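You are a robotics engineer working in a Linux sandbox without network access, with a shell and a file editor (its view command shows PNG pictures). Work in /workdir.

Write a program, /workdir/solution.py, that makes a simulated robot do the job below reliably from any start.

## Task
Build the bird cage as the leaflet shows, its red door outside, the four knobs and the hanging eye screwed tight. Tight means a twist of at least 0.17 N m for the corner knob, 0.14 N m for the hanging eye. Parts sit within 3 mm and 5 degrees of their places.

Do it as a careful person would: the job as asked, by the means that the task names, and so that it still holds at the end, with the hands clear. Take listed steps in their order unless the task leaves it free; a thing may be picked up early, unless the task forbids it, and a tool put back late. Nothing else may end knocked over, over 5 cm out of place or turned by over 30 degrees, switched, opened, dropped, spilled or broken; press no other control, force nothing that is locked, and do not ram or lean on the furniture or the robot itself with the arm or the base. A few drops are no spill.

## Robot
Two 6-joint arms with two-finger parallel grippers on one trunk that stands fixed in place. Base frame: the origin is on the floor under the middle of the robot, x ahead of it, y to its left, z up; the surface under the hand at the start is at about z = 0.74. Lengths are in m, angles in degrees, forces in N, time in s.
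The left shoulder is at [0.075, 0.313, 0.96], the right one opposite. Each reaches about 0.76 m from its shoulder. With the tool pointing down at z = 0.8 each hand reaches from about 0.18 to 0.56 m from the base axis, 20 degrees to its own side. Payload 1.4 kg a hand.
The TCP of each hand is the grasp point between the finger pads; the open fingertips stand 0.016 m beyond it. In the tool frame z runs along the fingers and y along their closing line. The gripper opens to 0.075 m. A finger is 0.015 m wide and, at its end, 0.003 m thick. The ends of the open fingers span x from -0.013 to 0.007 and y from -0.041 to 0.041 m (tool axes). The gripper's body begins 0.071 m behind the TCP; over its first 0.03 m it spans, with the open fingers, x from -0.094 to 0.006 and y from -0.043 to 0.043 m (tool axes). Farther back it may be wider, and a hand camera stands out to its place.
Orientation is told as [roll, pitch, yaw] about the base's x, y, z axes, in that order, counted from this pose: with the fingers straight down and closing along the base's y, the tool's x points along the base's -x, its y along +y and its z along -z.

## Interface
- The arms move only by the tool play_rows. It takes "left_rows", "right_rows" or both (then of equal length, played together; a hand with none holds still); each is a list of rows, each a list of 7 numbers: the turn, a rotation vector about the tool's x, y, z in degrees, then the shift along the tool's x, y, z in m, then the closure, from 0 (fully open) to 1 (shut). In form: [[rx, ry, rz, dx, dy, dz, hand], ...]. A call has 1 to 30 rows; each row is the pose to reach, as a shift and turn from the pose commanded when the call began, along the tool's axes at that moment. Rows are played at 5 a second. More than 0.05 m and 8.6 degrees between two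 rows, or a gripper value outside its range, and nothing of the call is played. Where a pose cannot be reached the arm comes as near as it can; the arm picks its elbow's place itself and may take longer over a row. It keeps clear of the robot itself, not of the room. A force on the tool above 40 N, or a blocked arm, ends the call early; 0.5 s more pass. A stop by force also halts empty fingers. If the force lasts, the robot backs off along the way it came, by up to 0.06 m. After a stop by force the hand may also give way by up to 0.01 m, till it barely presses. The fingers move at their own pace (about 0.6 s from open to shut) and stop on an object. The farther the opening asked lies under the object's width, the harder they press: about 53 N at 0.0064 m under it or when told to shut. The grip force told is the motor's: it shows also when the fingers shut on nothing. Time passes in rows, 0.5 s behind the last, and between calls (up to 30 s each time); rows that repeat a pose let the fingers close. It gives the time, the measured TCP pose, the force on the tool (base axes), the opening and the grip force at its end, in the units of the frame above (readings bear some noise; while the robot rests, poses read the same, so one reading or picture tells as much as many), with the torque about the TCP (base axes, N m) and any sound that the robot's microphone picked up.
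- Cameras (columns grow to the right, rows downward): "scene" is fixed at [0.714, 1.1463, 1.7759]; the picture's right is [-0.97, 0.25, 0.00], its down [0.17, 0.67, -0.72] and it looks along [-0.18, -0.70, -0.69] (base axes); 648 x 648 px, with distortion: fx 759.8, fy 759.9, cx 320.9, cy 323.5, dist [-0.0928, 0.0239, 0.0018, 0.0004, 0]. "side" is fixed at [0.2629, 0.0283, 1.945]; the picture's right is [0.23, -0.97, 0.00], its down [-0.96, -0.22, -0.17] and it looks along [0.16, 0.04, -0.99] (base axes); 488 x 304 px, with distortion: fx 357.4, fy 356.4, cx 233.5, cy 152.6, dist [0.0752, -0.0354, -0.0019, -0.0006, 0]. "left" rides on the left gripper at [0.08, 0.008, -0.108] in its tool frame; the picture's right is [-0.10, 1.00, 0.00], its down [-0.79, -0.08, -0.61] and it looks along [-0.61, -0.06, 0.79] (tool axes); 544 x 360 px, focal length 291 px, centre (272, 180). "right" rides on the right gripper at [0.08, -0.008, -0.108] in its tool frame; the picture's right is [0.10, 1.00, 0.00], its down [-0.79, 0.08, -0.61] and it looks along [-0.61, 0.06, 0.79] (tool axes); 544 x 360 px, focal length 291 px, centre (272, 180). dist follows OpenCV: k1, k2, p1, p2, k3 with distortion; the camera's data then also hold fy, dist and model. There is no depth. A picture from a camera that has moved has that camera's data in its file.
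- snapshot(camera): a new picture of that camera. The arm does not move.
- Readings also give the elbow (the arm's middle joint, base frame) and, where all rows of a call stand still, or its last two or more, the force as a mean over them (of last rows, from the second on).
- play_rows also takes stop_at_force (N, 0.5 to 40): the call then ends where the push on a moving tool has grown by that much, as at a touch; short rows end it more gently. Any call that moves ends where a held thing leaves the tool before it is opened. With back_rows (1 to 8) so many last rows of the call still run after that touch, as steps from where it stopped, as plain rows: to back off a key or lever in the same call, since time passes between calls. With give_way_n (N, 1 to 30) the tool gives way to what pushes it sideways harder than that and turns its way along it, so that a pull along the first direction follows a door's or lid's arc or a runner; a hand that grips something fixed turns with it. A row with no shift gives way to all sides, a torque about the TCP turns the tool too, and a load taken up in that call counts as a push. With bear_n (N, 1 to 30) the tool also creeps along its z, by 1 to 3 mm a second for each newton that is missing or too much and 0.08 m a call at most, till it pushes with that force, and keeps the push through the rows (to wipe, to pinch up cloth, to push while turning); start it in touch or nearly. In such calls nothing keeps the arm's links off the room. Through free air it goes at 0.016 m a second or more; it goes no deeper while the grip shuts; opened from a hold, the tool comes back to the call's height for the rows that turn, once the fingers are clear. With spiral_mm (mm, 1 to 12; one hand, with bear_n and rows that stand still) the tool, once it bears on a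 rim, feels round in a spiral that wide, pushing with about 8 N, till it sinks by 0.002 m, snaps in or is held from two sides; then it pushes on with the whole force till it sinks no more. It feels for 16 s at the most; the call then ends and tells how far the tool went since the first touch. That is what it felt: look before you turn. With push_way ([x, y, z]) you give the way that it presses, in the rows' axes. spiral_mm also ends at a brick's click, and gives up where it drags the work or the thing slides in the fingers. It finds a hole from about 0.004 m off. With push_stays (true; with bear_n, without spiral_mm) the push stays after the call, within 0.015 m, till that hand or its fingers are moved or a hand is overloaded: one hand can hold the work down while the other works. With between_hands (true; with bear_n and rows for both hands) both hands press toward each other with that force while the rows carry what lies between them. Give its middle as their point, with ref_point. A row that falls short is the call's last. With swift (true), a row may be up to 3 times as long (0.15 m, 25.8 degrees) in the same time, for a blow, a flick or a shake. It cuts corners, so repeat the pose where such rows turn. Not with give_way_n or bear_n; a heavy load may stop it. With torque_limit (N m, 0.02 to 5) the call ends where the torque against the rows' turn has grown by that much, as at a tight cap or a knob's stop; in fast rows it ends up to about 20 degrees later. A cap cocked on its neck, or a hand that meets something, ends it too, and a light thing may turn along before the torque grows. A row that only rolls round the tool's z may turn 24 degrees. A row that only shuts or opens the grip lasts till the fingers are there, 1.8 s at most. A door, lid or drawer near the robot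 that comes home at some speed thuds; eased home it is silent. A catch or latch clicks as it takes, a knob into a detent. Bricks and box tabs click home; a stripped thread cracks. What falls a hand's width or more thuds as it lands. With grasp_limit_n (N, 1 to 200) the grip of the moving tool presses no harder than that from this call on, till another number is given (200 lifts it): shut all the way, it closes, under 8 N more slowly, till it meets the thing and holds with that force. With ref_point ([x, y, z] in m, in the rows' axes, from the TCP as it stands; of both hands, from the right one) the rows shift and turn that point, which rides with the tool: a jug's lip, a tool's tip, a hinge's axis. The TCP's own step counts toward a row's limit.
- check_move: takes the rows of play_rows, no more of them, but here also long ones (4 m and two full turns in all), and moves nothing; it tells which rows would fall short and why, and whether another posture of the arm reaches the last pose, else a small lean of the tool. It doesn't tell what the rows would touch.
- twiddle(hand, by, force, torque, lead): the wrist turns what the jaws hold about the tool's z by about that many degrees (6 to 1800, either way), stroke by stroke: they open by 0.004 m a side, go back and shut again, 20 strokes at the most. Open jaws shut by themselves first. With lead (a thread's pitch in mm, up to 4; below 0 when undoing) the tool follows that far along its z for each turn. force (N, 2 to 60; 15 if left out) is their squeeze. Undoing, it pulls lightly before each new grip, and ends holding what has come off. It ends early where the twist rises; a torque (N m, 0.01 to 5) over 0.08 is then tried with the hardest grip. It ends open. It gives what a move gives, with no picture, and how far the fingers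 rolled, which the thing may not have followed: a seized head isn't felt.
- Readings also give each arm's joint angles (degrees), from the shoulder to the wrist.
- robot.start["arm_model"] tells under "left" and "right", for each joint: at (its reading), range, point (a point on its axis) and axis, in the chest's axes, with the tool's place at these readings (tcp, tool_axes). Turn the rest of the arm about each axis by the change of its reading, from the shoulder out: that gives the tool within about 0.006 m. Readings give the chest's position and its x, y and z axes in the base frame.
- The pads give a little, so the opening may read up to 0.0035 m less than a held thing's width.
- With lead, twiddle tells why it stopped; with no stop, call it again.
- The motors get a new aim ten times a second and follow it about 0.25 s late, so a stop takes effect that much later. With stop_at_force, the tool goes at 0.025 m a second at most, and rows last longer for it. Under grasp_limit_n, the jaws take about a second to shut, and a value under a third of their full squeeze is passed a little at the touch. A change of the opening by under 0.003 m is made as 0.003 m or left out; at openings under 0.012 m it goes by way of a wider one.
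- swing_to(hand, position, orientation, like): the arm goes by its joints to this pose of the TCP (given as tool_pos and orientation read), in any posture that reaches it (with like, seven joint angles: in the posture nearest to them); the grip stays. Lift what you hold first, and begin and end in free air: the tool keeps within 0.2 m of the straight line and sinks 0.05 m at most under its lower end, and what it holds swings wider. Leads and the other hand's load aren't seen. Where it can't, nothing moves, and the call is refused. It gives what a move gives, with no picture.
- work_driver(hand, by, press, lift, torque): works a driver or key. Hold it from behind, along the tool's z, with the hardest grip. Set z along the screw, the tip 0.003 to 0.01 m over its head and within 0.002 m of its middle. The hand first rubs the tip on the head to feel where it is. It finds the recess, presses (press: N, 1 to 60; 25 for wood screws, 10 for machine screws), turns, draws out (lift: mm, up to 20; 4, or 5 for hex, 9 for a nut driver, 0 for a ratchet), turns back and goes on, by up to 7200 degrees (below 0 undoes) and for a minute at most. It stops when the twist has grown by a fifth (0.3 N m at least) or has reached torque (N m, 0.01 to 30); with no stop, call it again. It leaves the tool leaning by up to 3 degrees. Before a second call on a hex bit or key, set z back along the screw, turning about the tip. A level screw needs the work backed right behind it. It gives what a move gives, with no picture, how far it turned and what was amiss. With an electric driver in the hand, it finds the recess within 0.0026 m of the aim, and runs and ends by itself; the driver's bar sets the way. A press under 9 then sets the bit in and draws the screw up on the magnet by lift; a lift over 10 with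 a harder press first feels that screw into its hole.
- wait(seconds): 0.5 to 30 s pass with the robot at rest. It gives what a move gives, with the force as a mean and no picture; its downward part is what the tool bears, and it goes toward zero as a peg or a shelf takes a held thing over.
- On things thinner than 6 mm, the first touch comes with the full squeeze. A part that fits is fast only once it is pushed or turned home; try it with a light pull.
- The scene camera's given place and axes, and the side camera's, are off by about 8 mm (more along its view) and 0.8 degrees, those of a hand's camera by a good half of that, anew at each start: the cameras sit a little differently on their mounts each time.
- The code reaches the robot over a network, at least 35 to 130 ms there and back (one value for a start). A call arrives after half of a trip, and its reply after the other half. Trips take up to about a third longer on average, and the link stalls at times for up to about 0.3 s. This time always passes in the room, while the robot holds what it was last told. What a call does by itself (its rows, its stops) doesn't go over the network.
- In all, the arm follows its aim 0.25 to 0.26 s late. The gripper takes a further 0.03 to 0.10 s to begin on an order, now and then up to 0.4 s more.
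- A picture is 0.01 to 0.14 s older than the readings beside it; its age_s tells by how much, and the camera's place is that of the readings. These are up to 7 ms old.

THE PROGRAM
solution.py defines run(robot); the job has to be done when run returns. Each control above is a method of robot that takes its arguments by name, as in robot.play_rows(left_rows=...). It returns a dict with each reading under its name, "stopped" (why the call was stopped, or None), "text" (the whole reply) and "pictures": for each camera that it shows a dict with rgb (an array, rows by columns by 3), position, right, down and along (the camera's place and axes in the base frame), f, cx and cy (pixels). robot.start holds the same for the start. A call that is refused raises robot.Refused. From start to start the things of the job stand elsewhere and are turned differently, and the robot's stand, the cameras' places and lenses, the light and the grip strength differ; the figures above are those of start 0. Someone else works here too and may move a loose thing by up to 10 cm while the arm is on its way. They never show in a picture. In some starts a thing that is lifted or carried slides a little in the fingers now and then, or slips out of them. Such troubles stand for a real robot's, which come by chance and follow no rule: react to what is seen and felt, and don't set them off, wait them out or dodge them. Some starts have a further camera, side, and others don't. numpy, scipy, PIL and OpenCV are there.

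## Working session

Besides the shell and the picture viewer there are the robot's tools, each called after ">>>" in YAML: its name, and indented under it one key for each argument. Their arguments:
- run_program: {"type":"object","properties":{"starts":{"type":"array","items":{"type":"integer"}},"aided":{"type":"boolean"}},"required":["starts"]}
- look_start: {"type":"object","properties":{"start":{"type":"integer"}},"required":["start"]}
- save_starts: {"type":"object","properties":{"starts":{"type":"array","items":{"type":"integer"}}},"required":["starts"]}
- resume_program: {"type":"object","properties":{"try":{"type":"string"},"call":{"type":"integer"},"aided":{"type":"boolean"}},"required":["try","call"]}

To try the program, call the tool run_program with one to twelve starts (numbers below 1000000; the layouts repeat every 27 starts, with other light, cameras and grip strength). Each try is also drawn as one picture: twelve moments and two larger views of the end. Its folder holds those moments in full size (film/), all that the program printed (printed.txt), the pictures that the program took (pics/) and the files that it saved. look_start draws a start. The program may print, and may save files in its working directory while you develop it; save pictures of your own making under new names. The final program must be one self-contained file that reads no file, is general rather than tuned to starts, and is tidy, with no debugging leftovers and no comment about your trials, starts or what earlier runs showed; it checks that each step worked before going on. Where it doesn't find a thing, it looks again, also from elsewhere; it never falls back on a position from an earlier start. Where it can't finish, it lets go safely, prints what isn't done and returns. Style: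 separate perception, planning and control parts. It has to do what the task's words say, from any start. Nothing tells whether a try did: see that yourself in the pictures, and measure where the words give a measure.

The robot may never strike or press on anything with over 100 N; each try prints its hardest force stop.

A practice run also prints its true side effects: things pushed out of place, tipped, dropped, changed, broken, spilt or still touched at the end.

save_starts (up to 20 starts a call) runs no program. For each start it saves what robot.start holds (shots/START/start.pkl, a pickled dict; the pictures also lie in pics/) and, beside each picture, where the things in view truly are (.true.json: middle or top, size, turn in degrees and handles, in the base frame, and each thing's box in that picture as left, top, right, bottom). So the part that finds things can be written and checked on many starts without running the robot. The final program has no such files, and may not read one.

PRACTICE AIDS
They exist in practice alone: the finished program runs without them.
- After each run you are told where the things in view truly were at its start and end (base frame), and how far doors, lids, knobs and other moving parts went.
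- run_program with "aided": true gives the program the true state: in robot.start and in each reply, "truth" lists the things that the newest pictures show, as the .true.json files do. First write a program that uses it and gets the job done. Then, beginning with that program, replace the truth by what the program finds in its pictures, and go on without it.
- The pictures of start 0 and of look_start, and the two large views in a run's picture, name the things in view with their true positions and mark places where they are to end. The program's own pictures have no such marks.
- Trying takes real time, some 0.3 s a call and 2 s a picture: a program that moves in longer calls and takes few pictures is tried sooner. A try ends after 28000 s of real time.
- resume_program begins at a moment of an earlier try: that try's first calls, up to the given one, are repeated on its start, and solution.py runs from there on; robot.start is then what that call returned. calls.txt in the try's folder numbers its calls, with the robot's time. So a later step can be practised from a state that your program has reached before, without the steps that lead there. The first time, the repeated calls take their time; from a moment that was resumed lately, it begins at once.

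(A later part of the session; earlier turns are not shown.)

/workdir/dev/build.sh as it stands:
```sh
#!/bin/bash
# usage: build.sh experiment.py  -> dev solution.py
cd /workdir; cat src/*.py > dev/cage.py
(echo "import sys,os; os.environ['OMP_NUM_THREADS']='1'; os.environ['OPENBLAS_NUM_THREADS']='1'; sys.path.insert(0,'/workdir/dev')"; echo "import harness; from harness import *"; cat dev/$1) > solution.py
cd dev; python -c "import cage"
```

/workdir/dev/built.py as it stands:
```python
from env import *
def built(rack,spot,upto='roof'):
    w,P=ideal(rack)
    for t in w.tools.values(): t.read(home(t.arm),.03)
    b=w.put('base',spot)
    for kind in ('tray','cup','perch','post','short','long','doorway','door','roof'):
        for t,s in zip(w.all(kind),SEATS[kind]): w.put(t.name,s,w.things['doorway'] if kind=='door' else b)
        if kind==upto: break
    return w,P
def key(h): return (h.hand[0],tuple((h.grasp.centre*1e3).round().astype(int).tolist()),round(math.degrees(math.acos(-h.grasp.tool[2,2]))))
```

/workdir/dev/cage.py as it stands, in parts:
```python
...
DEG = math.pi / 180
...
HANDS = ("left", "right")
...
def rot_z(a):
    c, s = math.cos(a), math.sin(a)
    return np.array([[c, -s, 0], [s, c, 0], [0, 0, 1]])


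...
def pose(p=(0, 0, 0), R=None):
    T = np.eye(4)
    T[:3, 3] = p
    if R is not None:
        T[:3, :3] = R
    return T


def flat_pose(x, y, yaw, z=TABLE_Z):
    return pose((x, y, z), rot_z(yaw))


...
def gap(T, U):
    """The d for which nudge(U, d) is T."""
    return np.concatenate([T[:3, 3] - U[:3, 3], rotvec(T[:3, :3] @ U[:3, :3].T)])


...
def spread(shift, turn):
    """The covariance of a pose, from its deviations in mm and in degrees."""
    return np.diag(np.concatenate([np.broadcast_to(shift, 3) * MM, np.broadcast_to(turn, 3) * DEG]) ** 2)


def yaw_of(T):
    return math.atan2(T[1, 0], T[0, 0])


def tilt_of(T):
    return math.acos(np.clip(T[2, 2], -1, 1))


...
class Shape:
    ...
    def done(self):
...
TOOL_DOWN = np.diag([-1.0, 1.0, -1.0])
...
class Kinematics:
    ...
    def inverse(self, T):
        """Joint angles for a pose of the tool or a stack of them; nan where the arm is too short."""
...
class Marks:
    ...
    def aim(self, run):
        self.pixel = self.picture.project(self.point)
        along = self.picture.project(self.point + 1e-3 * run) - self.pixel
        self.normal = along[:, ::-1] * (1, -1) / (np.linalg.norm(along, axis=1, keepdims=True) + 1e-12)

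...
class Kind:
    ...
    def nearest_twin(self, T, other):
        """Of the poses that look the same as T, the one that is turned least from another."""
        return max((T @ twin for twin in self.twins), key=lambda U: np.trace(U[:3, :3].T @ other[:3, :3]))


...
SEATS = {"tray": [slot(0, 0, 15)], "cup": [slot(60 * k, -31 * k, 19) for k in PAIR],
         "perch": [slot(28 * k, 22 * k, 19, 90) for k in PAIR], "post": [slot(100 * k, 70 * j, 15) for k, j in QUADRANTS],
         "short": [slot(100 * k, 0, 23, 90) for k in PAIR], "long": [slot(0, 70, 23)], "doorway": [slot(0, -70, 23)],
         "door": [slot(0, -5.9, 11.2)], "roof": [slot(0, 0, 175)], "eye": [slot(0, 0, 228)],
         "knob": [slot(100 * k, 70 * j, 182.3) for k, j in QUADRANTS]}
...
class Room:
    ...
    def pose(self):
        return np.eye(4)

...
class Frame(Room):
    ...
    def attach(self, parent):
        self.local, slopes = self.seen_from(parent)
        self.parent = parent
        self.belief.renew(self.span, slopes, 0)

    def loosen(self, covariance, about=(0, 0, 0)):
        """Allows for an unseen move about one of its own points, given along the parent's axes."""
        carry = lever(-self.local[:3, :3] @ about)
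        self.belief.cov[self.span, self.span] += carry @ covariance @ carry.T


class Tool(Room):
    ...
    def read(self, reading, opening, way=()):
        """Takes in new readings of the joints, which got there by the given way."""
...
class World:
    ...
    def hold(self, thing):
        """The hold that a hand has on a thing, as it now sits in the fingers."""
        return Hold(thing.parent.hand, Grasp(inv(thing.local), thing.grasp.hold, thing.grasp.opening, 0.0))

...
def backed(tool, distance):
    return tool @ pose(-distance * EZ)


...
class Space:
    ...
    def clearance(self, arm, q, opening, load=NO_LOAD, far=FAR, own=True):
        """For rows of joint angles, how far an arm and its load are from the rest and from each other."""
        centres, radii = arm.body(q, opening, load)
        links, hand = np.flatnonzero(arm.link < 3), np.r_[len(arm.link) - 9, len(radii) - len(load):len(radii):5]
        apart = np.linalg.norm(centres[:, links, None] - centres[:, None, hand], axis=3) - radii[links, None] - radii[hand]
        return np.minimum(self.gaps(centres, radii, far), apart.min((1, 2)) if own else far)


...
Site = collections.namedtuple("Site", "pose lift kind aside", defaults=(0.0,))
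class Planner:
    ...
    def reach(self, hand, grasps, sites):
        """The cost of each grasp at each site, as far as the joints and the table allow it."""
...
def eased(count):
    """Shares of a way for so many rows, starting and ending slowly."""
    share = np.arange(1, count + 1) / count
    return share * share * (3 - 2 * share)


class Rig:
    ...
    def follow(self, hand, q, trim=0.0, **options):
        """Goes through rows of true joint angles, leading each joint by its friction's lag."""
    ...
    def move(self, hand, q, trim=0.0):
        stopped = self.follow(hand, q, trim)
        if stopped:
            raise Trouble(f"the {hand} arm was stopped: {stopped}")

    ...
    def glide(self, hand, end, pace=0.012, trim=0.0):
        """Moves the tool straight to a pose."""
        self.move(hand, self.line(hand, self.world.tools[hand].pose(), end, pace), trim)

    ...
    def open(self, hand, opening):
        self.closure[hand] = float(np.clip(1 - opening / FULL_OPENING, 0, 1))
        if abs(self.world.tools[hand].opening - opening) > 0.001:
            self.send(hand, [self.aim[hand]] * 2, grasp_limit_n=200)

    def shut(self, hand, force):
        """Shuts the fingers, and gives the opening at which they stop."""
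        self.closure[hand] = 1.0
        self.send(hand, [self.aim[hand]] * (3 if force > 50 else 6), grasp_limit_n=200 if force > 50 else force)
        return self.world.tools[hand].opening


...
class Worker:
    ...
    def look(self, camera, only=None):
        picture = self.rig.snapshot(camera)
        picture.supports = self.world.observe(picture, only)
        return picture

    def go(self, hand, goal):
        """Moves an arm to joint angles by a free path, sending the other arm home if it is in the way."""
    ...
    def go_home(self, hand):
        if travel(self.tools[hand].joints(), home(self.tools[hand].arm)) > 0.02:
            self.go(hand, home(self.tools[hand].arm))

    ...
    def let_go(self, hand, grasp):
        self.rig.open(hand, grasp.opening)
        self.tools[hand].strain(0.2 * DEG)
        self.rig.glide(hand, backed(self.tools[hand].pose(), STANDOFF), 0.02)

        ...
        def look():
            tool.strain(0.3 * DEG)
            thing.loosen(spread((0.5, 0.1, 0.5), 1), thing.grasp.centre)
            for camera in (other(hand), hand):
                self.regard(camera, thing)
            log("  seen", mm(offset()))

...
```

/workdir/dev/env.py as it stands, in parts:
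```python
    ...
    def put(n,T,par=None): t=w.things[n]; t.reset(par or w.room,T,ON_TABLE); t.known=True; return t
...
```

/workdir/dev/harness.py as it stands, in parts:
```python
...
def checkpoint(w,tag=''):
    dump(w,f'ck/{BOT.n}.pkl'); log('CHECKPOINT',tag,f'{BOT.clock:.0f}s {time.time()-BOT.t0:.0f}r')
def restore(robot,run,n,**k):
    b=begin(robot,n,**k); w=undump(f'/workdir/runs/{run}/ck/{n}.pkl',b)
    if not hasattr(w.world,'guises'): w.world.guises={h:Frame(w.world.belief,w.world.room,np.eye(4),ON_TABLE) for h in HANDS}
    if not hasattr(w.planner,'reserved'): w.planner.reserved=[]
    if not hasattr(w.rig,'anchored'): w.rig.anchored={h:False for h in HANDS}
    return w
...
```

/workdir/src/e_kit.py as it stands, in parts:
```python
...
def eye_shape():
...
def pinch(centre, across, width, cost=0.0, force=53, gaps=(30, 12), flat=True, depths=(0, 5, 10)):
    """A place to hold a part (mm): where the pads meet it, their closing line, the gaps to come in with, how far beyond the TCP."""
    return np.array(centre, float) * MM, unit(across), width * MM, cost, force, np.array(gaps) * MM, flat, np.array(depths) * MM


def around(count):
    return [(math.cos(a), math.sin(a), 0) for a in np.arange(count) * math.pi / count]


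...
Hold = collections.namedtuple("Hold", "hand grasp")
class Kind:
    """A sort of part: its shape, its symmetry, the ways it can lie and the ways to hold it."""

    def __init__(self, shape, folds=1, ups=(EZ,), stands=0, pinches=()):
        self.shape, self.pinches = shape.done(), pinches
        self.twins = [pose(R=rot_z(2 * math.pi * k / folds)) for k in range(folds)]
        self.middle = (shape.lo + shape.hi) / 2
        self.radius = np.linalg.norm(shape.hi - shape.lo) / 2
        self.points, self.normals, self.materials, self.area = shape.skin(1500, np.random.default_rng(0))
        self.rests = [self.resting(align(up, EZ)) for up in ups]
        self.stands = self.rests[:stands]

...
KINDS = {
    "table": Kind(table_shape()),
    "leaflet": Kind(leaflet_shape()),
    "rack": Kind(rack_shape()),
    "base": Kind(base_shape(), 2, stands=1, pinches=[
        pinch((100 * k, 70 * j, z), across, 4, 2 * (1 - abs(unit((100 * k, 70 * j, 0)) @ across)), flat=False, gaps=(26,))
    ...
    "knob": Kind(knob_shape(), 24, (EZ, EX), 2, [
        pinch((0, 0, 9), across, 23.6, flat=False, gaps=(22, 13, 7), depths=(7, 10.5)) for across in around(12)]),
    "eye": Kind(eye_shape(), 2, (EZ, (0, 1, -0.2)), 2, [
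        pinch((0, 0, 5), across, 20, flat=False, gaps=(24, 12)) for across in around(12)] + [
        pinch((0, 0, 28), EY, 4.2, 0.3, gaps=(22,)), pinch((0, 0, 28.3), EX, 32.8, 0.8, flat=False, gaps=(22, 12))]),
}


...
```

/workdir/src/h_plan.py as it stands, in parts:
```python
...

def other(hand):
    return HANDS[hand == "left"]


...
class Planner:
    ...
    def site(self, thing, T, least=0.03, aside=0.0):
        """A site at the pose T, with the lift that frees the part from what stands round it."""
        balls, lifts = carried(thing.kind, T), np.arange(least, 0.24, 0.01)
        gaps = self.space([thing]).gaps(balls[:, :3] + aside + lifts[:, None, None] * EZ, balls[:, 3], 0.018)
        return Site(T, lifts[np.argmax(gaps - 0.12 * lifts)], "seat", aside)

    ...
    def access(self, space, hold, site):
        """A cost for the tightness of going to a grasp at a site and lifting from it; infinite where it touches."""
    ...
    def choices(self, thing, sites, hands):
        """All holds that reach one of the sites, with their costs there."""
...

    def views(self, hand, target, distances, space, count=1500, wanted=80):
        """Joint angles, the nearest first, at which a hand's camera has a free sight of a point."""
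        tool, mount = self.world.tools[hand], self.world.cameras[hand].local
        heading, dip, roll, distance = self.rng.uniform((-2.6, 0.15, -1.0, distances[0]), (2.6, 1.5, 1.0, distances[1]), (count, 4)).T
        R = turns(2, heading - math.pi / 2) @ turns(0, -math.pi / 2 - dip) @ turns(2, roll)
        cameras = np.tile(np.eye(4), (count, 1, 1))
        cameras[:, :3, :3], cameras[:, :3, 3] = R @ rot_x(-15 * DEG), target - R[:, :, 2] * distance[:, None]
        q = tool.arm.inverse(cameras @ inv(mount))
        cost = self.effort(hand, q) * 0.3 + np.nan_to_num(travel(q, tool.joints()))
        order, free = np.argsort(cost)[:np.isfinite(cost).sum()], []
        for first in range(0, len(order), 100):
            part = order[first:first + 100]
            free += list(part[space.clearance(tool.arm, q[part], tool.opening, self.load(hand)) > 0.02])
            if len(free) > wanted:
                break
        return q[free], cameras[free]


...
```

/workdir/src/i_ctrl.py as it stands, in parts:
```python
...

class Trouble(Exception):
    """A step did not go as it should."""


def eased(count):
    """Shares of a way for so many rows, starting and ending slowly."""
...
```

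View /workdir/tmp/a.png

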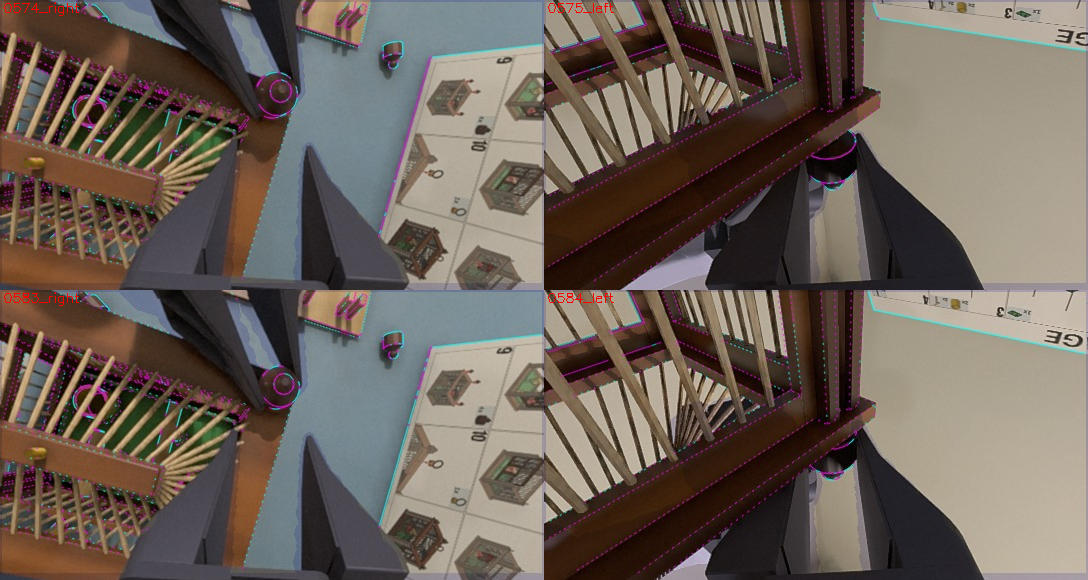

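```bash
cd /workdir/dev; cat > x9.py <<'E'
def arcs(w,thing,T,hands=HANDS):
    space=w.planner.space([thing]); yaws=np.arange(36)*-10*DEG; out=[]
    sites=[Site(T@pose(R=rot_z(a)),0.0,'seat') for a in yaws]
    G=[g for g in thing.kind.grasps if g.hold is thing.kind.pinches[0] and g.tool[1,1]*g.across[1]+g.tool[0,1]*g.across[0]>0 and g.tool[2,2]<-.6 and abs(g.opening-g.width-.013)<.001]
    for hand in hands:
        arm=w.tools[hand].arm
        for g,cost in zip(G,w.planner.reach(hand,G,sites)):
            ok=cost<1.6
            if ok.any(): ok[ok]=space.clearance(arm,arm.inverse(np.array([s.pose@g.tool for s in sites])[ok]),g.opening)>.002
            runs=[(next((n for n in range(36) if not ok[(i+n)%36]),36),i) for i in range(36)]
            n,i=max(runs); out.append((n,hand,g,yaws[i]))
    return out
def run(robot):
    w=restore(robot,'029_start12',584,states=True); T=w.things; base=T['base']
    try:
        knob=T['knob 1']; hand='left'; tool=w.tools[hand]
        seat=min(SEATS['knob'],key=lambda s:np.linalg.norm((base.pose()@s)[:2,3]-(.5,.1)))
        w.rig.glide(hand,tool.pose())
        knob.attach(base); knob.loosen(spread((1,1,2),1.5)); w.let_go(hand,knob.grasp)
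        def off(): return mm(gap(knob.local,knob.kind.nearest_twin(seat,knob.local)))
        w.look('right'); log('left',off()); w.go_home('right')
        A=arcs(w,knob,knob.pose(),['left']); log([(n,round(tilt_of(g.tool@pose(R=TOOL_DOWN))/DEG),round(g.tool[2,3]*1e3)) for n,h,g,y in A])
        n,hand,g,y0=max(A,key=lambda a:a[0]); span=min(n-1,12)*10*DEG; y0-=((n-1)*10*DEG-span)/2
        knob.local=knob.local@pose(R=rot_z(y0)); R0=pose(R=rot_z(yaw_of(knob.local)))
        def at(a): return base.pose()@pose(knob.local[:3,3])@R0@pose(R=rot_z(-a))@g.tool
        w.rig.open(hand,g.opening); w.go(hand,tool.arm.inverse(backed(at(0),.05))); w.look(hand); w.rig.glide(hand,backed(at(0),.024)); w.look(hand); log('seen',off())
        w.rig.glide(hand,at(0)); w.stroke=(g,R0,span); checkpoint(w,'ready')
        for k in range(10):
            m0=mm(gap(tool.pose(),at(0))); op=w.rig.shut(hand,15)
            w.rig.follow(hand,tool.arm.inverse(np.array([at(a) for a in span*eased(24)])),torque_limit=.15)
            r=w.rig.reply; log(k,m0,round(op*1e3,1),mm(gap(tool.pose(),at(span))),r['left_wrist_torque'],r['left_contact_force'],r['left_opening'],r['stopped'])
            if r['stopped']: break
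            w.rig.open(hand,g.opening)
            w.rig.move(hand,tool.arm.inverse(np.array([at(a) for a in span*(1-eased(24))])))
            knob.loosen(spread((.1,.1,1),.2)); s=w.look(hand).supports.get(knob); log('    ',s,off(),w.rig.reply['left_wrist_torque'])
        checkpoint(w,'end')
    except Exception: log(traceback.format_exc())
E
./build.sh x9.py
```

```text
(no output)
```

>>> resume_program:
  try: "029_start12"
  call: 584

```text
start 12: the program ran to its end; ended at 1345 s after 62 calls; force stops 0; side effects: none; picture: runs/030_start12/film.png
truly, at the start (base frame, m): cage base middle [0.512, 0.052, 0.838], turned 167.0 degrees; cage floor insert middle [0.317, -0.303, 0.753], turned -80.0 degrees; short cage panel middle [0.4, 0.33, 0.823], turned -90.0 degrees; short cage panel middle [0.46, 0.33, 0.823], turned -90.0 degrees; doorway cage panel middle [0.515, 0.33, 0.823], turned -90.0 degrees; long cage panel middle [0.58, 0.33, 0.823], turned -90.0 degrees; cage door middle [0.378, 0.211, 0.75], turned 161.0 degrees; corner post middle [0.33, 0.415, 0.828], turned -90.0 degrees; corner post middle [0.33, 0.358, 0.828], turned -90.0 degrees; corner post middle [0.33, 0.301, 0.828], turned -90.0 degrees; corner post middle [0.33, 0.244, 0.828], turned -90.0 degrees; perch middle [0.38, 0.478, 0.787], turned -90.0 degrees; seed cup middle [0.497, -0.413, 0.755], turned 175.0 degrees; perch middle [0.46, 0.478, 0.787], turned -90.0 degrees; seed cup middle [0.443, -0.418, 0.755], turned -24.0 degrees; cage roof middle [0.542, -0.224, 0.771], turned -76.0 degrees
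truly, at the end (base frame, m): cage base middle [0.384, 0.018, 0.838], turned 176.0 degrees; cage floor insert middle [0.384, 0.018, 0.768], turned -4.0 degrees; short cage panel middle [0.284, 0.026, 0.838], turned 86.0 degrees; short cage panel middle [0.483, 0.011, 0.838], turned 86.0 degrees; doorway cage panel middle [0.389, 0.093, 0.838], turned 176.0 degrees; long cage panel middle [0.378, -0.052, 0.838], turned 176.0 degrees; cage door middle [0.39, 0.105, 0.808], turned 176.0 degrees; corner post middle [0.289, 0.095, 0.835], turned -94.0 degrees; corner post middle [0.279, -0.044, 0.835], turned 175.0 degrees; corner post middle [0.489, 0.081, 0.835], turned -94.0 degrees; corner post middle [0.479, -0.059, 0.835], turned -93.0 degrees; perch middle [0.413, 0.038, 0.798], turned 86.0 degrees; perch middle [0.354, -0.002, 0.798], turned 86.0 degrees; seed cup middle [0.326, 0.054, 0.774], turned 65.0 degrees; cage roof middle [0.384, 0.018, 0.946], turned 176.0 degrees; corner knob middle [0.656, 0.217, 0.752], turned 106.0 degrees
```

```bash
cd /workdir/dev; ./L 030 250; ls ../runs/030_start12/ov/*.jpg | xargs -n1 basename | tr '\n' ' '
```

```text
[588] left [-0.7 -0.1 8.8 | -1.8 0.9 -0.6]
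[589] [(11, 45, 14), (11, 45, 16), (13, 30, 15), (13, 30, 18), (3, 15, 16), (1, 15, 19), (0, 0, 16), (0, 0, 20), (1, 15, 16), (1, 15, 19), (2, 30, 15), (2, 30, 18), (2, 45, 14), (2, 45, 16)]
[595] seen [-1.0 -0.5 6.1 | -0.9 1.1 -5.5]
[596] CHECKPOINT ready 1167s 15r
[598] 0 [-0.7 -0.2 0.0 | 0.1 0.1 -0.1] 24.1 [-0.2 0.3 -1.5 | 0.4 0.0 -0.2] [-0.02, -0.15, 0.1] [-7.8, 0.8, -1.0] 0.0241 None
[601]      0.3247046289118356 [-1.0 -0.6 5.4 | -0.8 1.2 -5.6] [-0.04, -0.03, -0.03]
[603] 1 [-0.2 0.3 2.7 | -0.1 -0.2 -0.2] 24.1 [0.2 -0.2 2.3 | -0.2 -0.0 0.1] [0.08, -0.11, 0.04] [-7.7, 1.9, -2.6] 0.0241 None
[606]      0.33055669281967004 [-0.9 -0.6 5.0 | -0.8 1.3 -5.6] [0.05, -0.03, -0.02]
[608] 2 [-0.4 0.1 3.0 | -0.1 -0.1 -0.3] 24.8 [0.1 -0.9 -0.2 | 0.1 0.1 0.1] [0.02, -0.07, 0.04] [-3.4, 0.7, -0.2] 0.0248 None
[611]      0.2918649931022454 [-0.9 -0.5 5.0 | -0.9 1.2 -5.6] [-0.01, -0.05, -0.05]
[613] 3 [0.3 0.8 1.5 | -0.0 -0.0 0.1] 24.1 [-0.0 -0.7 -0.6 | -0.0 0.1 0.2] [0.06, -0.01, 0.06] [-9.1, 1.8, -1.1] 0.0241 None
[616]      0.2969036033725431 [-0.8 -0.6 4.7 | -1.1 1.2 -5.6] [-0.01, 0.0, -0.04]
[618] 4 [0.2 0.0 2.1 | -0.0 -0.2 -0.1] 24.1 [0.2 -0.8 1.8 | -0.1 -0.0 0.5] [0.08, 0.06, 0.09] [-2.0, 0.0, 0.4] 0.0241 None
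[621]      0.29100909462493385 [-0.7 -0.6 4.5 | -1.1 1.3 -5.6] [-0.01, 0.03, -0.06]
[623] 5 [-0.1 0.3 1.8 | -0.2 -0.2 -0.3] 24.8 [0.3 -0.2 1.9 | -0.2 -0.2 0.3] [0.07, 0.04, 0.04] [-4.5, 0.6, 0.4] 0.0248 None
[626]      0.3016431458345354 [-0.7 -0.6 4.0 | -1.3 1.3 -5.6] [-0.06, -0.01, -0.03]
[628] 6 [-0.2 0.0 2.0 | -0.1 -0.1 -0.3] 23.8 [0.1 0.3 2.4 | -0.1 -0.2 0.6] [0.09, 0.05, 0.1] [-2.0, 0.0, 0.8] 0.0238 None
[631]      0.2916741833591939 [-0.6 -0.6 3.8 | -1.3 1.3 -5.6] [-0.03, -0.02, -0.04]
[633] 7 [-0.1 -0.0 1.7 | -0.1 -0.1 -0.1] 24.4 [0.2 0.0 1.5 | 0.1 -0.2 0.5] [0.05, -0.02, 0.07] [-0.9, -0.9, 0.7] 0.0244 None
[636]      0.2802140792609064 [-0.5 -0.6 3.5 | -1.3 1.3 -5.6] [-0.06, -0.02, -0.05]
[638] 8 [-0.2 -0.2 1.8 | -0.1 -0.3 -0.2] 24.8 [0.2 0.0 2.6 | -0.0 -0.2 0.5] [0.07, 0.04, 0.07] [-3.8, 0.6, -1.6] 0.0244 None
[641]      0.2726706252282076 [-0.4 -0.6 3.3 | -1.4 1.2 -5.6] [-0.04, -0.01, -0.05]
[643] 9 [-0.1 0.7 1.7 | -0.2 -0.3 -0.0] 23.8 [0.4 -0.2 2.3 | 0.1 -0.3 0.2] [0.02, 0.0, 0.07] [-0.3, 0.1, 1.4] 0.0238 None
[646]      0.27198061392591394 [-0.4 -0.5 3.1 | -1.3 1.2 -5.6] [-0.02, -0.02, -0.05]
[646] CHECKPOINT end 1345s 204r
0588_right.jpg 0593_left.jpg 0595_left.jpg 0601_left.jpg 0606_left.jpg 0611_left.jpg 0616_left.jpg 0621_left.jpg 0626_left.jpg 0631_left.jpg 0636_left.jpg 0641_left.jpg 0646_left.jpg 
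```

```bash
cd /workdir/dev; cat > x10.py <<'E'
def run(robot):
    w=restore(robot,'030_start12',646,states=True); T=w.things; base=T['base']
    try:
        knob=T['knob 1']; hand='left'; tool=w.tools[hand]; g,R0,span=w.stroke
        seat=min(SEATS['knob'],key=lambda s:np.linalg.norm((base.pose()@s)[:2,3]-(.5,.1)))
        def off(): return mm(gap(knob.local,knob.kind.nearest_twin(seat,knob.local)))
        def at(a): return base.pose()@pose(knob.local[:3,3])@R0@pose(R=rot_z(-a))@g.tool
        def ang(): return round(-gap(tool.pose(),at(0))[5]/DEG,1)
        for k in range(14):
            op=w.rig.shut(hand,8)
            w.rig.follow(hand,tool.arm.inverse(np.array([at(a) for a in span*eased(22)])))
            r=w.rig.reply; log(k,round(op*1e3,1),ang(),mm(gap(tool.pose(),at(span))),r['left_wrist_torque'],r['left_contact_force'],r['left_opening'],r['left_grip_force'],r['stopped'],(w.rig.aim[hand]-tool.reading)/DEG)
            w.rig.open(hand,g.opening)
            w.rig.move(hand,tool.arm.inverse(np.array([at(a) for a in span*(1-eased(22))])))
            knob.loosen(spread((.1,.1,1),.2)); s=w.look(hand).supports.get(knob); log('    ',off())
            if k>5: checkpoint(w)
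    except Exception: log(traceback.format_exc())
E
./build.sh x10.py
```

```text
(no output)
```

>>> resume_program:
  try: "030_start12"
  call: 646

```text
start 12: the program ran to its end; ended at 1541 s after 70 calls; force stops 0; side effects: none; picture: runs/031_start12/film.png
truly, at the start (base frame, m): cage base middle [0.512, 0.052, 0.838], turned 167.0 degrees; cage floor insert middle [0.317, -0.303, 0.753], turned -80.0 degrees; short cage panel middle [0.4, 0.33, 0.823], turned -90.0 degrees; short cage panel middle [0.46, 0.33, 0.823], turned -90.0 degrees; doorway cage panel middle [0.515, 0.33, 0.823], turned -90.0 degrees; long cage panel middle [0.58, 0.33, 0.823], turned -90.0 degrees; cage door middle [0.378, 0.211, 0.75], turned 161.0 degrees; corner post middle [0.33, 0.415, 0.828], turned -90.0 degrees; corner post middle [0.33, 0.358, 0.828], turned -90.0 degrees; corner post middle [0.33, 0.301, 0.828], turned -90.0 degrees; corner post middle [0.33, 0.244, 0.828], turned -90.0 degrees; perch middle [0.38, 0.478, 0.787], turned -90.0 degrees; seed cup middle [0.497, -0.413, 0.755], turned 175.0 degrees; perch middle [0.46, 0.478, 0.787], turned -90.0 degrees; seed cup middle [0.443, -0.418, 0.755], turned -24.0 degrees; cage roof middle [0.542, -0.224, 0.771], turned -76.0 degrees
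truly, at the end (base frame, m): cage base middle [0.385, 0.019, 0.838], turned 176.0 degrees; cage floor insert middle [0.384, 0.019, 0.768], turned -4.0 degrees; short cage panel middle [0.285, 0.026, 0.838], turned 86.0 degrees; short cage panel middle [0.484, 0.012, 0.838], turned 86.0 degrees; doorway cage panel middle [0.39, 0.094, 0.838], turned 176.0 degrees; long cage panel middle [0.379, -0.052, 0.838], turned 176.0 degrees; cage door middle [0.39, 0.105, 0.808], turned 176.0 degrees; corner post middle [0.29, 0.096, 0.835], turned -94.0 degrees; corner post middle [0.279, -0.044, 0.835], turned 175.0 degrees; corner post middle [0.489, 0.081, 0.835], turned -94.0 degrees; corner post middle [0.479, -0.059, 0.835], turned -93.0 degrees; perch middle [0.414, 0.038, 0.798], turned 86.0 degrees; seed cup middle [0.442, -0.016, 0.774], turned -157.0 degrees; perch middle [0.355, -0.001, 0.798], turned 86.0 degrees; seed cup middle [0.327, 0.054, 0.774], turned 65.0 degrees; cage roof middle [0.385, 0.018, 0.946], turned 176.0 degrees
```

```bash
cd /workdir/dev; ./L 031 250 | grep -v CHECKP; grep -A12 '^#71[0-3] play' ../runs/031_start12/trace.txt | head -30 | cut -c1-200
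```

```text
[648] 0 24.8 119.6 [0.5 -0.5 1.2 | -0.2 -0.1 0.4] [-0.01, -0.08, 0.08] [-6.1, 1.5, -1.1] 0.0248 6.0 None [-0.17  0.62 -0.42  0.46 -0.27 -0.67]
[651]      [-0.3 -0.4 2.7 | -1.3 1.1 -5.6]
[653] 1 24.4 119.8 [0.7 0.3 1.9 | 0.2 -0.2 0.2] [0.04, -0.13, 0.11] [-10.3, 2.9, -3.0] 0.0244 10.4 None [-0.21  0.53 -0.01 -0.02 -0.66 -0.36]
[656]      [-0.2 -0.3 2.5 | -1.3 1.0 -5.6]
[658] 2 24.1 119.9 [1.0 1.1 1.4 | 0.1 -0.1 0.1] [0.02, -0.12, 0.09] [-5.5, 0.8, -1.5] 0.0241 9.9 None [-0.15  0.42 -0.01 -0.04 -0.47 -0.19]
[661]      [-0.2 -0.2 2.3 | -1.3 0.8 -5.6]
[663] 3 24.8 119.5 [0.6 0.5 1.8 | 0.3 -0.1 0.5] [0.05, 0.1, 0.04] [1.0, -0.3, 0.5] 0.0248 10.2 None [-0.23  0.56 -0.14  0.09 -0.78 -0.76]
[666]      [-0.1 -0.2 2.0 | -1.2 0.7 -5.6]
[668] 4 24.1 119.6 [0.7 0.4 1.8 | 0.3 -0.2 0.4] [0.06, -0.01, 0.06] [-0.3, 0.2, -0.5] 0.0241 9.4 None [-0.27  0.55 -0.08  0.06 -0.8  -0.58]
[671]      [-0.1 -0.1 1.9 | -1.1 0.7 -5.5]
[673] 5 24.4 119.1 [1.0 1.4 1.5 | 0.2 -0.4 0.9] [0.06, 0.08, 0.06] [-4.9, 1.7, -0.6] 0.0244 10.5 None [-0.2   0.97 -0.91  0.9  -0.9  -0.97]
[676]      [0.0 -0.1 1.7 | -1.1 0.8 -5.6]
[678] 6 24.8 120.0 [1.2 1.8 1.6 | -0.0 -0.3 0.0] [0.01, -0.05, 0.05] [-4.8, 2.1, -2.3] 0.0248 6.6 None [ 0.06  0.62 -0.29  0.12 -0.4   0.02]
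[681]      [0.1 -0.0 1.6 | -1.1 0.7 -5.5]
[683] 7 23.8 119.4 [0.8 0.8 2.1 | 0.1 -0.2 0.6] [0.0, -0.02, 0.03] [-3.9, 1.1, -1.1] 0.0238 10.3 None [-0.17  0.75 -0.37  0.35 -0.65 -0.74]
[686]      [0.1 0.0 1.4 | -1.1 0.8 -5.5]
[688] 8 24.8 119.7 [1.2 0.4 1.5 | 0.1 -0.1 0.3] [0.02, -0.04, 0.12] [-8.5, 1.6, -2.5] 0.0241 5.1 None [-0.25  0.38  0.03  0.06 -0.53 -0.47]
[691]      [0.1 0.1 1.4 | -1.1 0.9 -5.6]
[693] 9 24.8 119.6 [1.5 0.3 1.8 | 0.2 -0.2 0.4] [0.11, 0.01, 0.11] [1.7, -1.4, 1.1] 0.0241 5.0 None [-0.2   0.35  0.18 -0.05 -0.71 -0.58]
[696]      [0.1 0.2 1.3 | -1.1 0.7 -5.6]
[698] 10 24.8 119.5 [1.3 -0.1 1.5 | 0.0 -0.4 0.5] [0.01, -0.05, 0.09] [-7.7, 2.2, -0.6] 0.0241 4.5 None [-0.2   0.72 -0.48  0.66 -0.64 -0.71]
[701]      [0.2 0.2 1.4 | -1.1 0.8 -5.6]
[703] 11 24.8 119.6 [1.7 -0.1 1.1 | -0.1 -0.4 0.4] [0.0, -0.02, 0.03] [-5.4, 1.2, -0.5] 0.0244 6.0 None [-0.18  0.62 -0.47  0.7  -0.49 -0.62]
[706]      [0.2 0.3 1.4 | -1.1 0.8 -5.7]
[708] 12 24.4 119.9 [1.8 -0.5 1.4 | -0.2 -0.5 0.1] [0.02, -0.06, 0.05] [-5.7, 2.2, -2.5] 0.0244 5.1 None [-0.17  0.6  -0.39  0.62 -0.4  -0.36]
[711]      [0.2 0.3 1.5 | -1.0 0.9 -5.7]
[713] 13 24.4 119.5 [1.5 1.4 1.3 | 0.1 -0.5 0.5] [0.03, -0.09, 0.09] [-5.3, 0.9, -0.4] 0.0244 5.3 None [-0.15  0.84 -0.71  0.76 -0.72 -0.63]
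[716]      [0.2 0.3 1.5 | -1.1 0.9 -5.8]
#710 play_rows {'left_rows': 22}
clock: 1526.8
left_tool_pos: [0.483, 0.0765, 0.9412]
left_orientation: [-1.6, -28.6, 35.7]
left_contact_force: [-9.6, 7.5, -3.9]
left_wrist_torque: [-0.01, -0.07, -0.04]
left_opening: 0.0363
left_grip_force: 0.1
left_joint angles: [32.2, 39.8, 0.0, 60.0, 67.0, 115.6, 64.5]
left_elbow: [0.22, 0.1989, 1.1631]
right_tool_pos: [0.2923, -0.2713, 1.1173]
right_orientation: [-2.4, -47.3, 18.1]
right_contact_force: [0.7, 0.1, 1.3]
--
#712 play_rows {'left_rows': 6, 'grasp_limit_n': 8}
clock: 1529.5
left_tool_pos: [0.4831, 0.0761, 0.9413]
left_orientation: [-1.5, -28.8, 35.9]
left_contact_force: [-5.0, 4.1, -0.2]
left_mean force: [-5.32, 4.23, -0.63]
left_wrist_torque: [-0.07, -0.07, 0.02]
left_opening: 0.0244
left_grip_force: 5.7
left_joint angles: [32.3, 39.9, 0.0, 59.8, 67.2, 115.9, 64.8]
left_elbow: [0.2201, 0.1991, 1.162]
right_tool_pos: [0.2923, -0.2713, 1.1173]
right_orientation: [-2.4, -47.3, 18.1]
--
#713 play_rows {'left_rows': 22}
clock: 1534.5
```

```bash
cd /workdir/dev; cat > x10.py <<'E'
def run(robot):
    w=restore(robot,'031_start12',716,states=True); T=w.things; base=T['base']
    try:
        knob=T['knob 1']; hand='left'; tool=w.tools[hand]; g,R0,span=w.stroke
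        def at(a): return base.pose()@pose(knob.local[:3,3])@R0@pose(R=rot_z(-a))@g.tool
        def ang(): return round(-gap(tool.pose(),at(0))[5]/DEG,1)
        for F in (15,25,35,53,53):
            op=w.rig.shut(hand,F); o=[]
            for a0 in np.arange(0,120,8)*DEG:
                w.rig.follow(hand,tool.arm.inverse(np.array([at(a0+a*DEG) for a in (2,4,6,8)])))
                r=w.rig.reply; o.append(f"{ang()-a0/DEG-8:.1f}/{r['left_wrist_torque'][2]:.2f}/{r['left_opening']*1e3:.1f}")
            log(F,r['left_grip_force'],' '.join(o))
            w.rig.open(hand,g.opening)
            w.rig.move(hand,tool.arm.inverse(np.array([at(a) for a in span*(1-eased(22))])))
            knob.loosen(spread((.1,.1,1),.2)); s=w.look(hand).supports.get(knob); log('    ',knob.local[2,3]*1e3,base.pose()[:2,3]*1e3,yaw_of(base.pose())/DEG)
            checkpoint(w)
    except Exception: log(traceback.format_exc())
E
./build.sh x10.py
```

```text
(no output)
```

>>> resume_program:
  try: "031_start12"
  call: 716

```text
start 12: the program ran to its end; ended at 1685 s after 95 calls; force stops 0; side effects: none; picture: runs/032_start12/film.png
truly, at the start (base frame, m): cage base middle [0.512, 0.052, 0.838], turned 167.0 degrees; cage floor insert middle [0.317, -0.303, 0.753], turned -80.0 degrees; short cage panel middle [0.4, 0.33, 0.823], turned -90.0 degrees; short cage panel middle [0.46, 0.33, 0.823], turned -90.0 degrees; doorway cage panel middle [0.515, 0.33, 0.823], turned -90.0 degrees; long cage panel middle [0.58, 0.33, 0.823], turned -90.0 degrees; cage door middle [0.378, 0.211, 0.75], turned 161.0 degrees; corner post middle [0.33, 0.415, 0.828], turned -90.0 degrees; corner post middle [0.33, 0.358, 0.828], turned -90.0 degrees; corner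 post middle [0.33, 0.301, 0.828], turned -90.0 degrees; corner post middle [0.33, 0.244, 0.828], turned -90.0 degrees; perch middle [0.38, 0.478, 0.787], turned -90.0 degrees; seed cup middle [0.497, -0.413, 0.755], turned 175.0 degrees; perch middle [0.46, 0.478, 0.787], turned -90.0 degrees; seed cup middle [0.443, -0.418, 0.755], turned -24.0 degrees; cage roof middle [0.542, -0.224, 0.771], turned -76.0 degrees
truly, at the end (base frame, m): cage base middle [0.364, 0.074, 0.838], turned 147.0 degrees; cage floor insert middle [0.364, 0.073, 0.768], turned -33.0 degrees; short cage panel middle [0.28, 0.128, 0.838], turned 57.0 degrees; short cage panel middle [0.447, 0.019, 0.838], turned 57.0 degrees; doorway cage panel middle [0.405, 0.136, 0.838], turned 147.0 degrees; long cage panel middle [0.325, 0.014, 0.838], turned 147.0 degrees; corner post middle [0.319, 0.187, 0.835], turned -123.0 degrees; corner post middle [0.242, 0.07, 0.835], turned 147.0 degrees; corner post middle [0.486, 0.077, 0.835], turned -123.0 degrees; corner post middle [0.409, -0.04, 0.835], turned -122.0 degrees; perch middle [0.399, 0.076, 0.798], turned 57.0 degrees; seed cup middle [0.397, 0.015, 0.774], turned 174.0 degrees; perch middle [0.328, 0.07, 0.798], turned 57.0 degrees; seed cup middle [0.33, 0.132, 0.774], turned 36.0 degrees; cage roof middle [0.364, 0.073, 0.946], turned 146.0 degrees; corner knob middle [0.656, 0.217, 0.752], turned 106.0 degrees
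```

```bash
cd /workdir/dev; ./L 032 350 | grep -v CHECKP; cat ../runs/032_start12/printed.txt | head
```

```text
[732] 15 14.1 -1.1/0.28/24.4 -1.4/0.27/24.8 -0.9/0.12/24.4 -0.8/0.15/24.1 -1.0/0.21/23.8 -1.2/0.20/24.1 -1.7/0.24/24.4 -1.2/0.22/24.8 -1.2/0.14/24.4 -0.6/0.08/24.1 -0.9/0.19/23.8 -1.6/0.28/24.4 -1.6/0.15/24.4 -1.3/0.20/24.8 -0.8/0.11/24.1
[735]      183.91540571694458 [380.09  18.01] 175.88367039138896
[751] 25 26.5 -1.1/0.36/24.1 -1.5/0.27/24.4 -1.7/0.29/24.4 -1.5/0.27/24.4 -1.0/0.23/23.8 -1.2/0.28/23.4 -2.0/0.36/23.8 -2.2/0.45/24.1 -2.0/0.34/24.4 -1.3/0.21/24.1 -0.9/0.15/23.8 -1.0/0.21/23.4 -1.9/0.33/23.8 -1.9/0.41/24.1 -1.3/0.21/24.4
[754]      183.8709547035384 [380.09  18.01] 175.88370287374897
[770] 35 31.2 -1.6/0.22/23.8 -1.9/0.31/23.8 -1.9/0.37/24.4 -1.9/0.38/24.4 -1.1/0.18/24.1 -1.5/0.28/23.8 -2.1/0.34/23.4 -2.0/0.28/23.8 -2.4/0.35/24.1 -1.9/0.35/24.4 -1.3/0.27/24.1 -1.0/0.19/23.8 -1.7/0.29/23.4 -1.6/0.31/23.8 -2.1/0.33/24.4
[773]      183.7698776659707 [380.09  18.01] 175.88345592547887
[789] 53 49.9 -0.9/0.25/23.4 -2.2/0.53/23.4 -2.5/0.45/23.8 -2.3/0.54/24.1 -2.4/0.39/24.1 -1.1/0.26/23.8 -1.3/0.25/23.4 -3.1/0.54/23.1 -3.6/0.68/23.1 -3.3/0.70/23.1 -3.1/0.64/23.8 -2.3/0.37/24.1 -1.5/0.26/24.1 -1.0/0.15/23.4 -2.2/0.47/23.4
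[792]      183.92552534680195 [380.09  18.01] 175.88328639416355
[808] 53 49.8 -1.4/0.40/24.1 -1.6/0.37/23.8 -1.0/0.20/23.4 -2.7/0.66/23.4 -3.1/0.52/23.8 -2.7/0.53/24.1 -1.8/0.35/24.1 -1.2/0.27/23.8 -2.2/0.39/23.1 -4.0/0.69/23.1 -2.6/0.57/23.1 -2.6/0.49/23.1 -2.5/0.55/23.1 -2.6/0.80/23.1 -2.1/0.62/23.8
[811]      183.92486535109296 [380.09  18.01] 175.8831632290469
```

```bash
cd /workdir; python - <<'E'
p='src/e_kit.py'; s=open(p).read()
s=s.replace('''    "eye": Kind(eye_shape(), 2, (EZ, (0, 1, -0.2)), 2, [
        pinch((0, 0, 5), across, 20, flat=False, gaps=(24, 12)) for across in around(12)] + [
        pinch((0, 0, 28), EY, 4.2, 0.3, gaps=(22,)), pinch((0, 0, 28.3), EX, 32.8, 0.8, flat=False, gaps=(22, 12))]),
''','''    "eye": Kind(eye_shape(), 2, (EZ, (0, 1, -0.2)), 2, [
        pinch((0, 0, 28.3), EY, 4.2, gaps=(42, 22), depths=(0,)),
        pinch((0, 0, 28.3), EX, 32.8, 1.5, flat=False, gaps=(22, 12), depths=(0, 5))] + [
        pinch((0, 0, 5), across, 20, 0.3, flat=False, gaps=(22, 13, 7), depths=(7, 10.5)) for across in around(12)]),
''')
open(p,'w').write(s)
p='src/h_plan.py'; s=open(p).read()
s=s.replace('''    def views(self''','''    def strokes(self, thing, T):
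        """The best hold for screwing a part that sits at the pose T, the turn about its axis to begin at, and the turn to make."""
        space, options, step = self.space([thing]), [], 10 * DEG
        sites = [Site(T @ pose(R=rot_z(-k * step)), 0.0, "seat") for k in range(36)]
        grasps = [grasp for grasp in thing.kind.grasps if grasp.hold is thing.kind.pinches[0] and grasp.tool[2, 2] < -0.2
                  and grasp.tool[:3, 1] @ grasp.across > 0 and grasp.opening == grasp.width + grasp.hold[5][0]]
        for hand in HANDS:
            arm = self.world.tools[hand].arm
            for grasp, costs in zip(grasps, self.reach(hand, grasps, sites)):
                near = np.flatnonzero(costs < 2)
                if len(near):
                    gaps = space.clearance(arm, arm.inverse(np.array([sites[k].pose @ grasp.tool for k in near])), grasp.opening)
                    costs[near] += np.where(gaps > 0.002, np.exp(-gaps / 0.002), np.inf)
                for first, count in itertools.product(range(36), thing.kind.swings):
                    worst = costs[(first + np.arange(count // 10 + 1)) % 36].max()
                    if worst < 2:
                        options.append((worst + 200 / count + grasp.tool[2, 2], Hold(hand, grasp), -first * step, count * DEG))
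        if not options:
            raise Trouble(f"no hand can turn the {thing.name}")
        return min(options, key=lambda option: option[0])[1:]

    def views(self''')
open(p,'w').write(s)
p='src/e_kit.py'; s=open(p).read()
s=s.replace('stands=0, pinches=()):\n        self.shape, self.pinches = shape.done(), pinches','stands=0, pinches=(), swings=()):\n        self.shape, self.pinches, self.swings = shape.done(), pinches, swings')
s=s.replace('depths=(7, 10.5)) for across in around(12)]),\n    "eye"','depths=(7, 10.5)) for across in around(12)], range(30, 181, 30)),\n    "eye"')
s=s.replace('depths=(7, 10.5)) for across in around(12)]),\n}','depths=(7, 10.5)) for across in around(12)], (90, 180)),\n}')
s=s.replace('"""A sort of part: its shape, its symmetry, the ways it can lie and the ways to hold it."""','"""A sort of part: its shape, its symmetry, the ways it can lie, the ways to hold it and the strokes to screw it by."""')
open(p,'w').write(s)
# Trouble is needed by the planner too
p='src/i_ctrl.py'; s=open(p).read()
s=s.replace('''class Trouble(Exception):
    """A step did not go as it should."""


''','')
open(p,'w').write(s)
p='src/h_plan.py'; s=open(p).read()
s=s.replace('''def other(hand):''','''class Trouble(Exception):
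    """A step did not go as it should."""


def other(hand):''',1)
open(p,'w').write(s)
E
cd dev; cat > t.py <<'E'
from built import *
for x in (.36,.385,.41):
  for yaw in map(float,sys.argv[1:]):
    w,P=built((.58+2*(x-.36),.28),flat_pose(x,0,yaw*DEG),'doorway'); d=w.put('door',flat_pose(.42,-.3,1)@KINDS['door'].rests[0]); dw=w.things['doorway']; b=w.things['base']
    g=P.site(d,dw.pose()@SEATS['door'][0],.078,dw.pose()[:3,:3]@(0,-.015,0)); sp=P.space([d])
    H,C=P.choices(d,[g],HANDS); o=f"{x} {yaw} door "+' '.join(sorted({f"{h.hand[0]}{key(h)[2]}{'f' if h.grasp.tool[1,0]>0 else ''}" for h in H if P.access(sp,h,g)<1.2}))+' | '
    w.put('roof',SEATS['roof'][0],b); w.put('door',SEATS['door'][0],dw)
    for t,s in zip(w.all('knob')+w.all('eye'),SEATS['knob']+SEATS['eye']):
        w.put(t.name,s,b)
        try: h,y0,sp=P.strokes(t,t.pose()); o+=f" {h.hand[0]}{key(h)[2]}:{sp/DEG:.0f}"
        except Trouble: o+=' none'
    print(o,flush=True)
E
python t.py -60 -75 -90 > ../tmp/r1.txt & python t.py -105 -120 > ../tmp/r2.txt; wait; cat ../tmp/r1.txt ../tmp/r2.txt | sort -n
```

```text
0.36 -105.0 door r0f r15f |  l15:120 l30:60 r15:150 r15:60 l30:90
0.36 -120.0 door r0f r15f r30f |  l15:120 l30:60 r15:120 r15:90 r30:90
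0.36 -60.0 door l0f l15f l30f |  l15:120 l15:90 r15:120 r30:60 l30:90
0.36 -75.0 door l0f l15f |  l15:150 l15:60 r15:120 r30:60 r30:90
0.36 -90.0 door l15f r15f |  l15:150 r30:60 r15:150 l30:60 l30:90
0.385 -105.0 door r0f r15f r30f |  l15:120 l30:60 r15:150 r15:60 l45:90
0.385 -120.0 door l45 r0f r15f r30f |  l15:90 l30:60 r15:120 r15:90 l45:90
0.385 -60.0 door l0f l15f l30f r45 |  l15:120 l15:90 r15:90 r30:60 l45:90
0.385 -75.0 door l0f l15f l30f |  l15:150 l15:60 r15:120 r30:60 r45:90
0.385 -90.0 door l30f r30f |  l15:150 l30:30 r15:150 r30:30 l45:90
0.41 -105.0 door l45 r0f r15f r30f r45 r45f |  l15:120 l30:60 r15:150 r15:60 l45:90
0.41 -120.0 door l45 r0f r15f r30f r45 r45f |  l15:90 l30:60 r15:120 r15:90 l45:90
0.41 -60.0 door l0f l15f l30f l45 l45f r45 |  l15:120 l15:90 r15:90 r30:60 l45:90
0.41 -75.0 door l0f l15f l30f l45 l45f r45 |  l15:150 l15:60 r15:120 r30:60 r45:90
0.41 -90.0 door  |  l15:120 l30:30 r15:120 r30:30 l45:90
```

```bash
cd /workdir/dev; r(){ python routes.py $@ 2>&1 | grep -v -E 'cup|tray|post [234]' | sed 's/>seat//' ; }; (r .68 .33 .41 0 -105 > ../tmp/r1.txt &  r .68 .23 .41 -.035 -105 > ../tmp/r2.txt; wait);  paste ../tmp/r1.txt ../tmp/r2.txt | cut -c1-200;  (r .63 .43 .385 0 -105 > ../tmp/r1.txt &  r .58 .28 .37 0 -105 > ../tmp/r2.txt; wait);  paste ../tmp/r1.txt ../tmp/r2.txt | cut -c1-200
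```

```text
['.68', '.33', '.41', '0', '-105']	['.68', '.23', '.41', '-.035', '-105']
   perch 1 1.3 l[0,0,73]p15	   perch 1 2.1 l[0,0,73]p30
   perch 2 2.3 l[0,0,73]p30	   perch 2 3.3 l[0,0,73]p15
   post 1 1.4 r[0,0,125]p60	   post 1 1.3 r[0,0,145]p45
   short 1 2.2 l[-34,0,144]p45	   short 1 1.3 l[17,0,144]p45
   short 2 10.0 l[0,0,104]p106>air r[51,0,144]p45	   short 2 8.8 l[0,0,104]p100>air r[34,0,144]p45
   doorway 3.6 l[0,0,104]p15>rack	   doorway 3.6 l[0,0,104]p15>rack
   long 2.8 l[0,0,104]p60	   long 3.0 l[0,0,104]p60
   doorway 5.2 l[0,0,104]p60	   doorway 4.9 l[0,0,104]p60
   door 6.1 r[0,0,33]p93>air l[0,-14,59]p45	   door 6.2 r[0,0,33]p60>air l[0,-14,59]p45
   roof 0.6 r[0,0,47]p45	   roof 0.6 r[0,0,47]p45
['.63', '.43', '.385', '0', '-105']	['.58', '.28', '.37', '0', '-105']
   perch 1 1.1 l[0,0,73]p15	   perch 1 0.7 l[0,0,73]p15
   perch 2 2.3 l[0,0,73]p30	   perch 2 0.9 l[0,0,73]p0
   post 1 1.2 l[0,0,125]p60	   post 1 1.2 r[0,0,145]p45
   short 1 0.4 l[0,0,144]p45	   short 1 0.5 l[0,0,144]p30
   short 2 1.6 l[17,0,144]p45	   short 2 2.5 l[0,0,144]p45
   doorway 3.2 l[0,0,104]p15>rack	   doorway 3.0 l[0,0,104]p15>rack
   long 2.7 l[0,0,104]p60	   long 2.4 l[0,0,104]p60
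   doorway 7.0 l[0,0,104]p99>air r[0,0,144]p60	   doorway 6.9 l[0,0,104]p98>air r[0,0,144]p60
   door 10.9 r[0,0,56]p51>table l[0,0,56]p84>air r[0,-14,59]p30	   door 10.7 r[0,0,56]p36>table l[0,0,33]p100>air r[0,-14,59]p15
   roof 2.4 r[0,0,60]p45	   roof 0.6 r[0,0,47]p45
```

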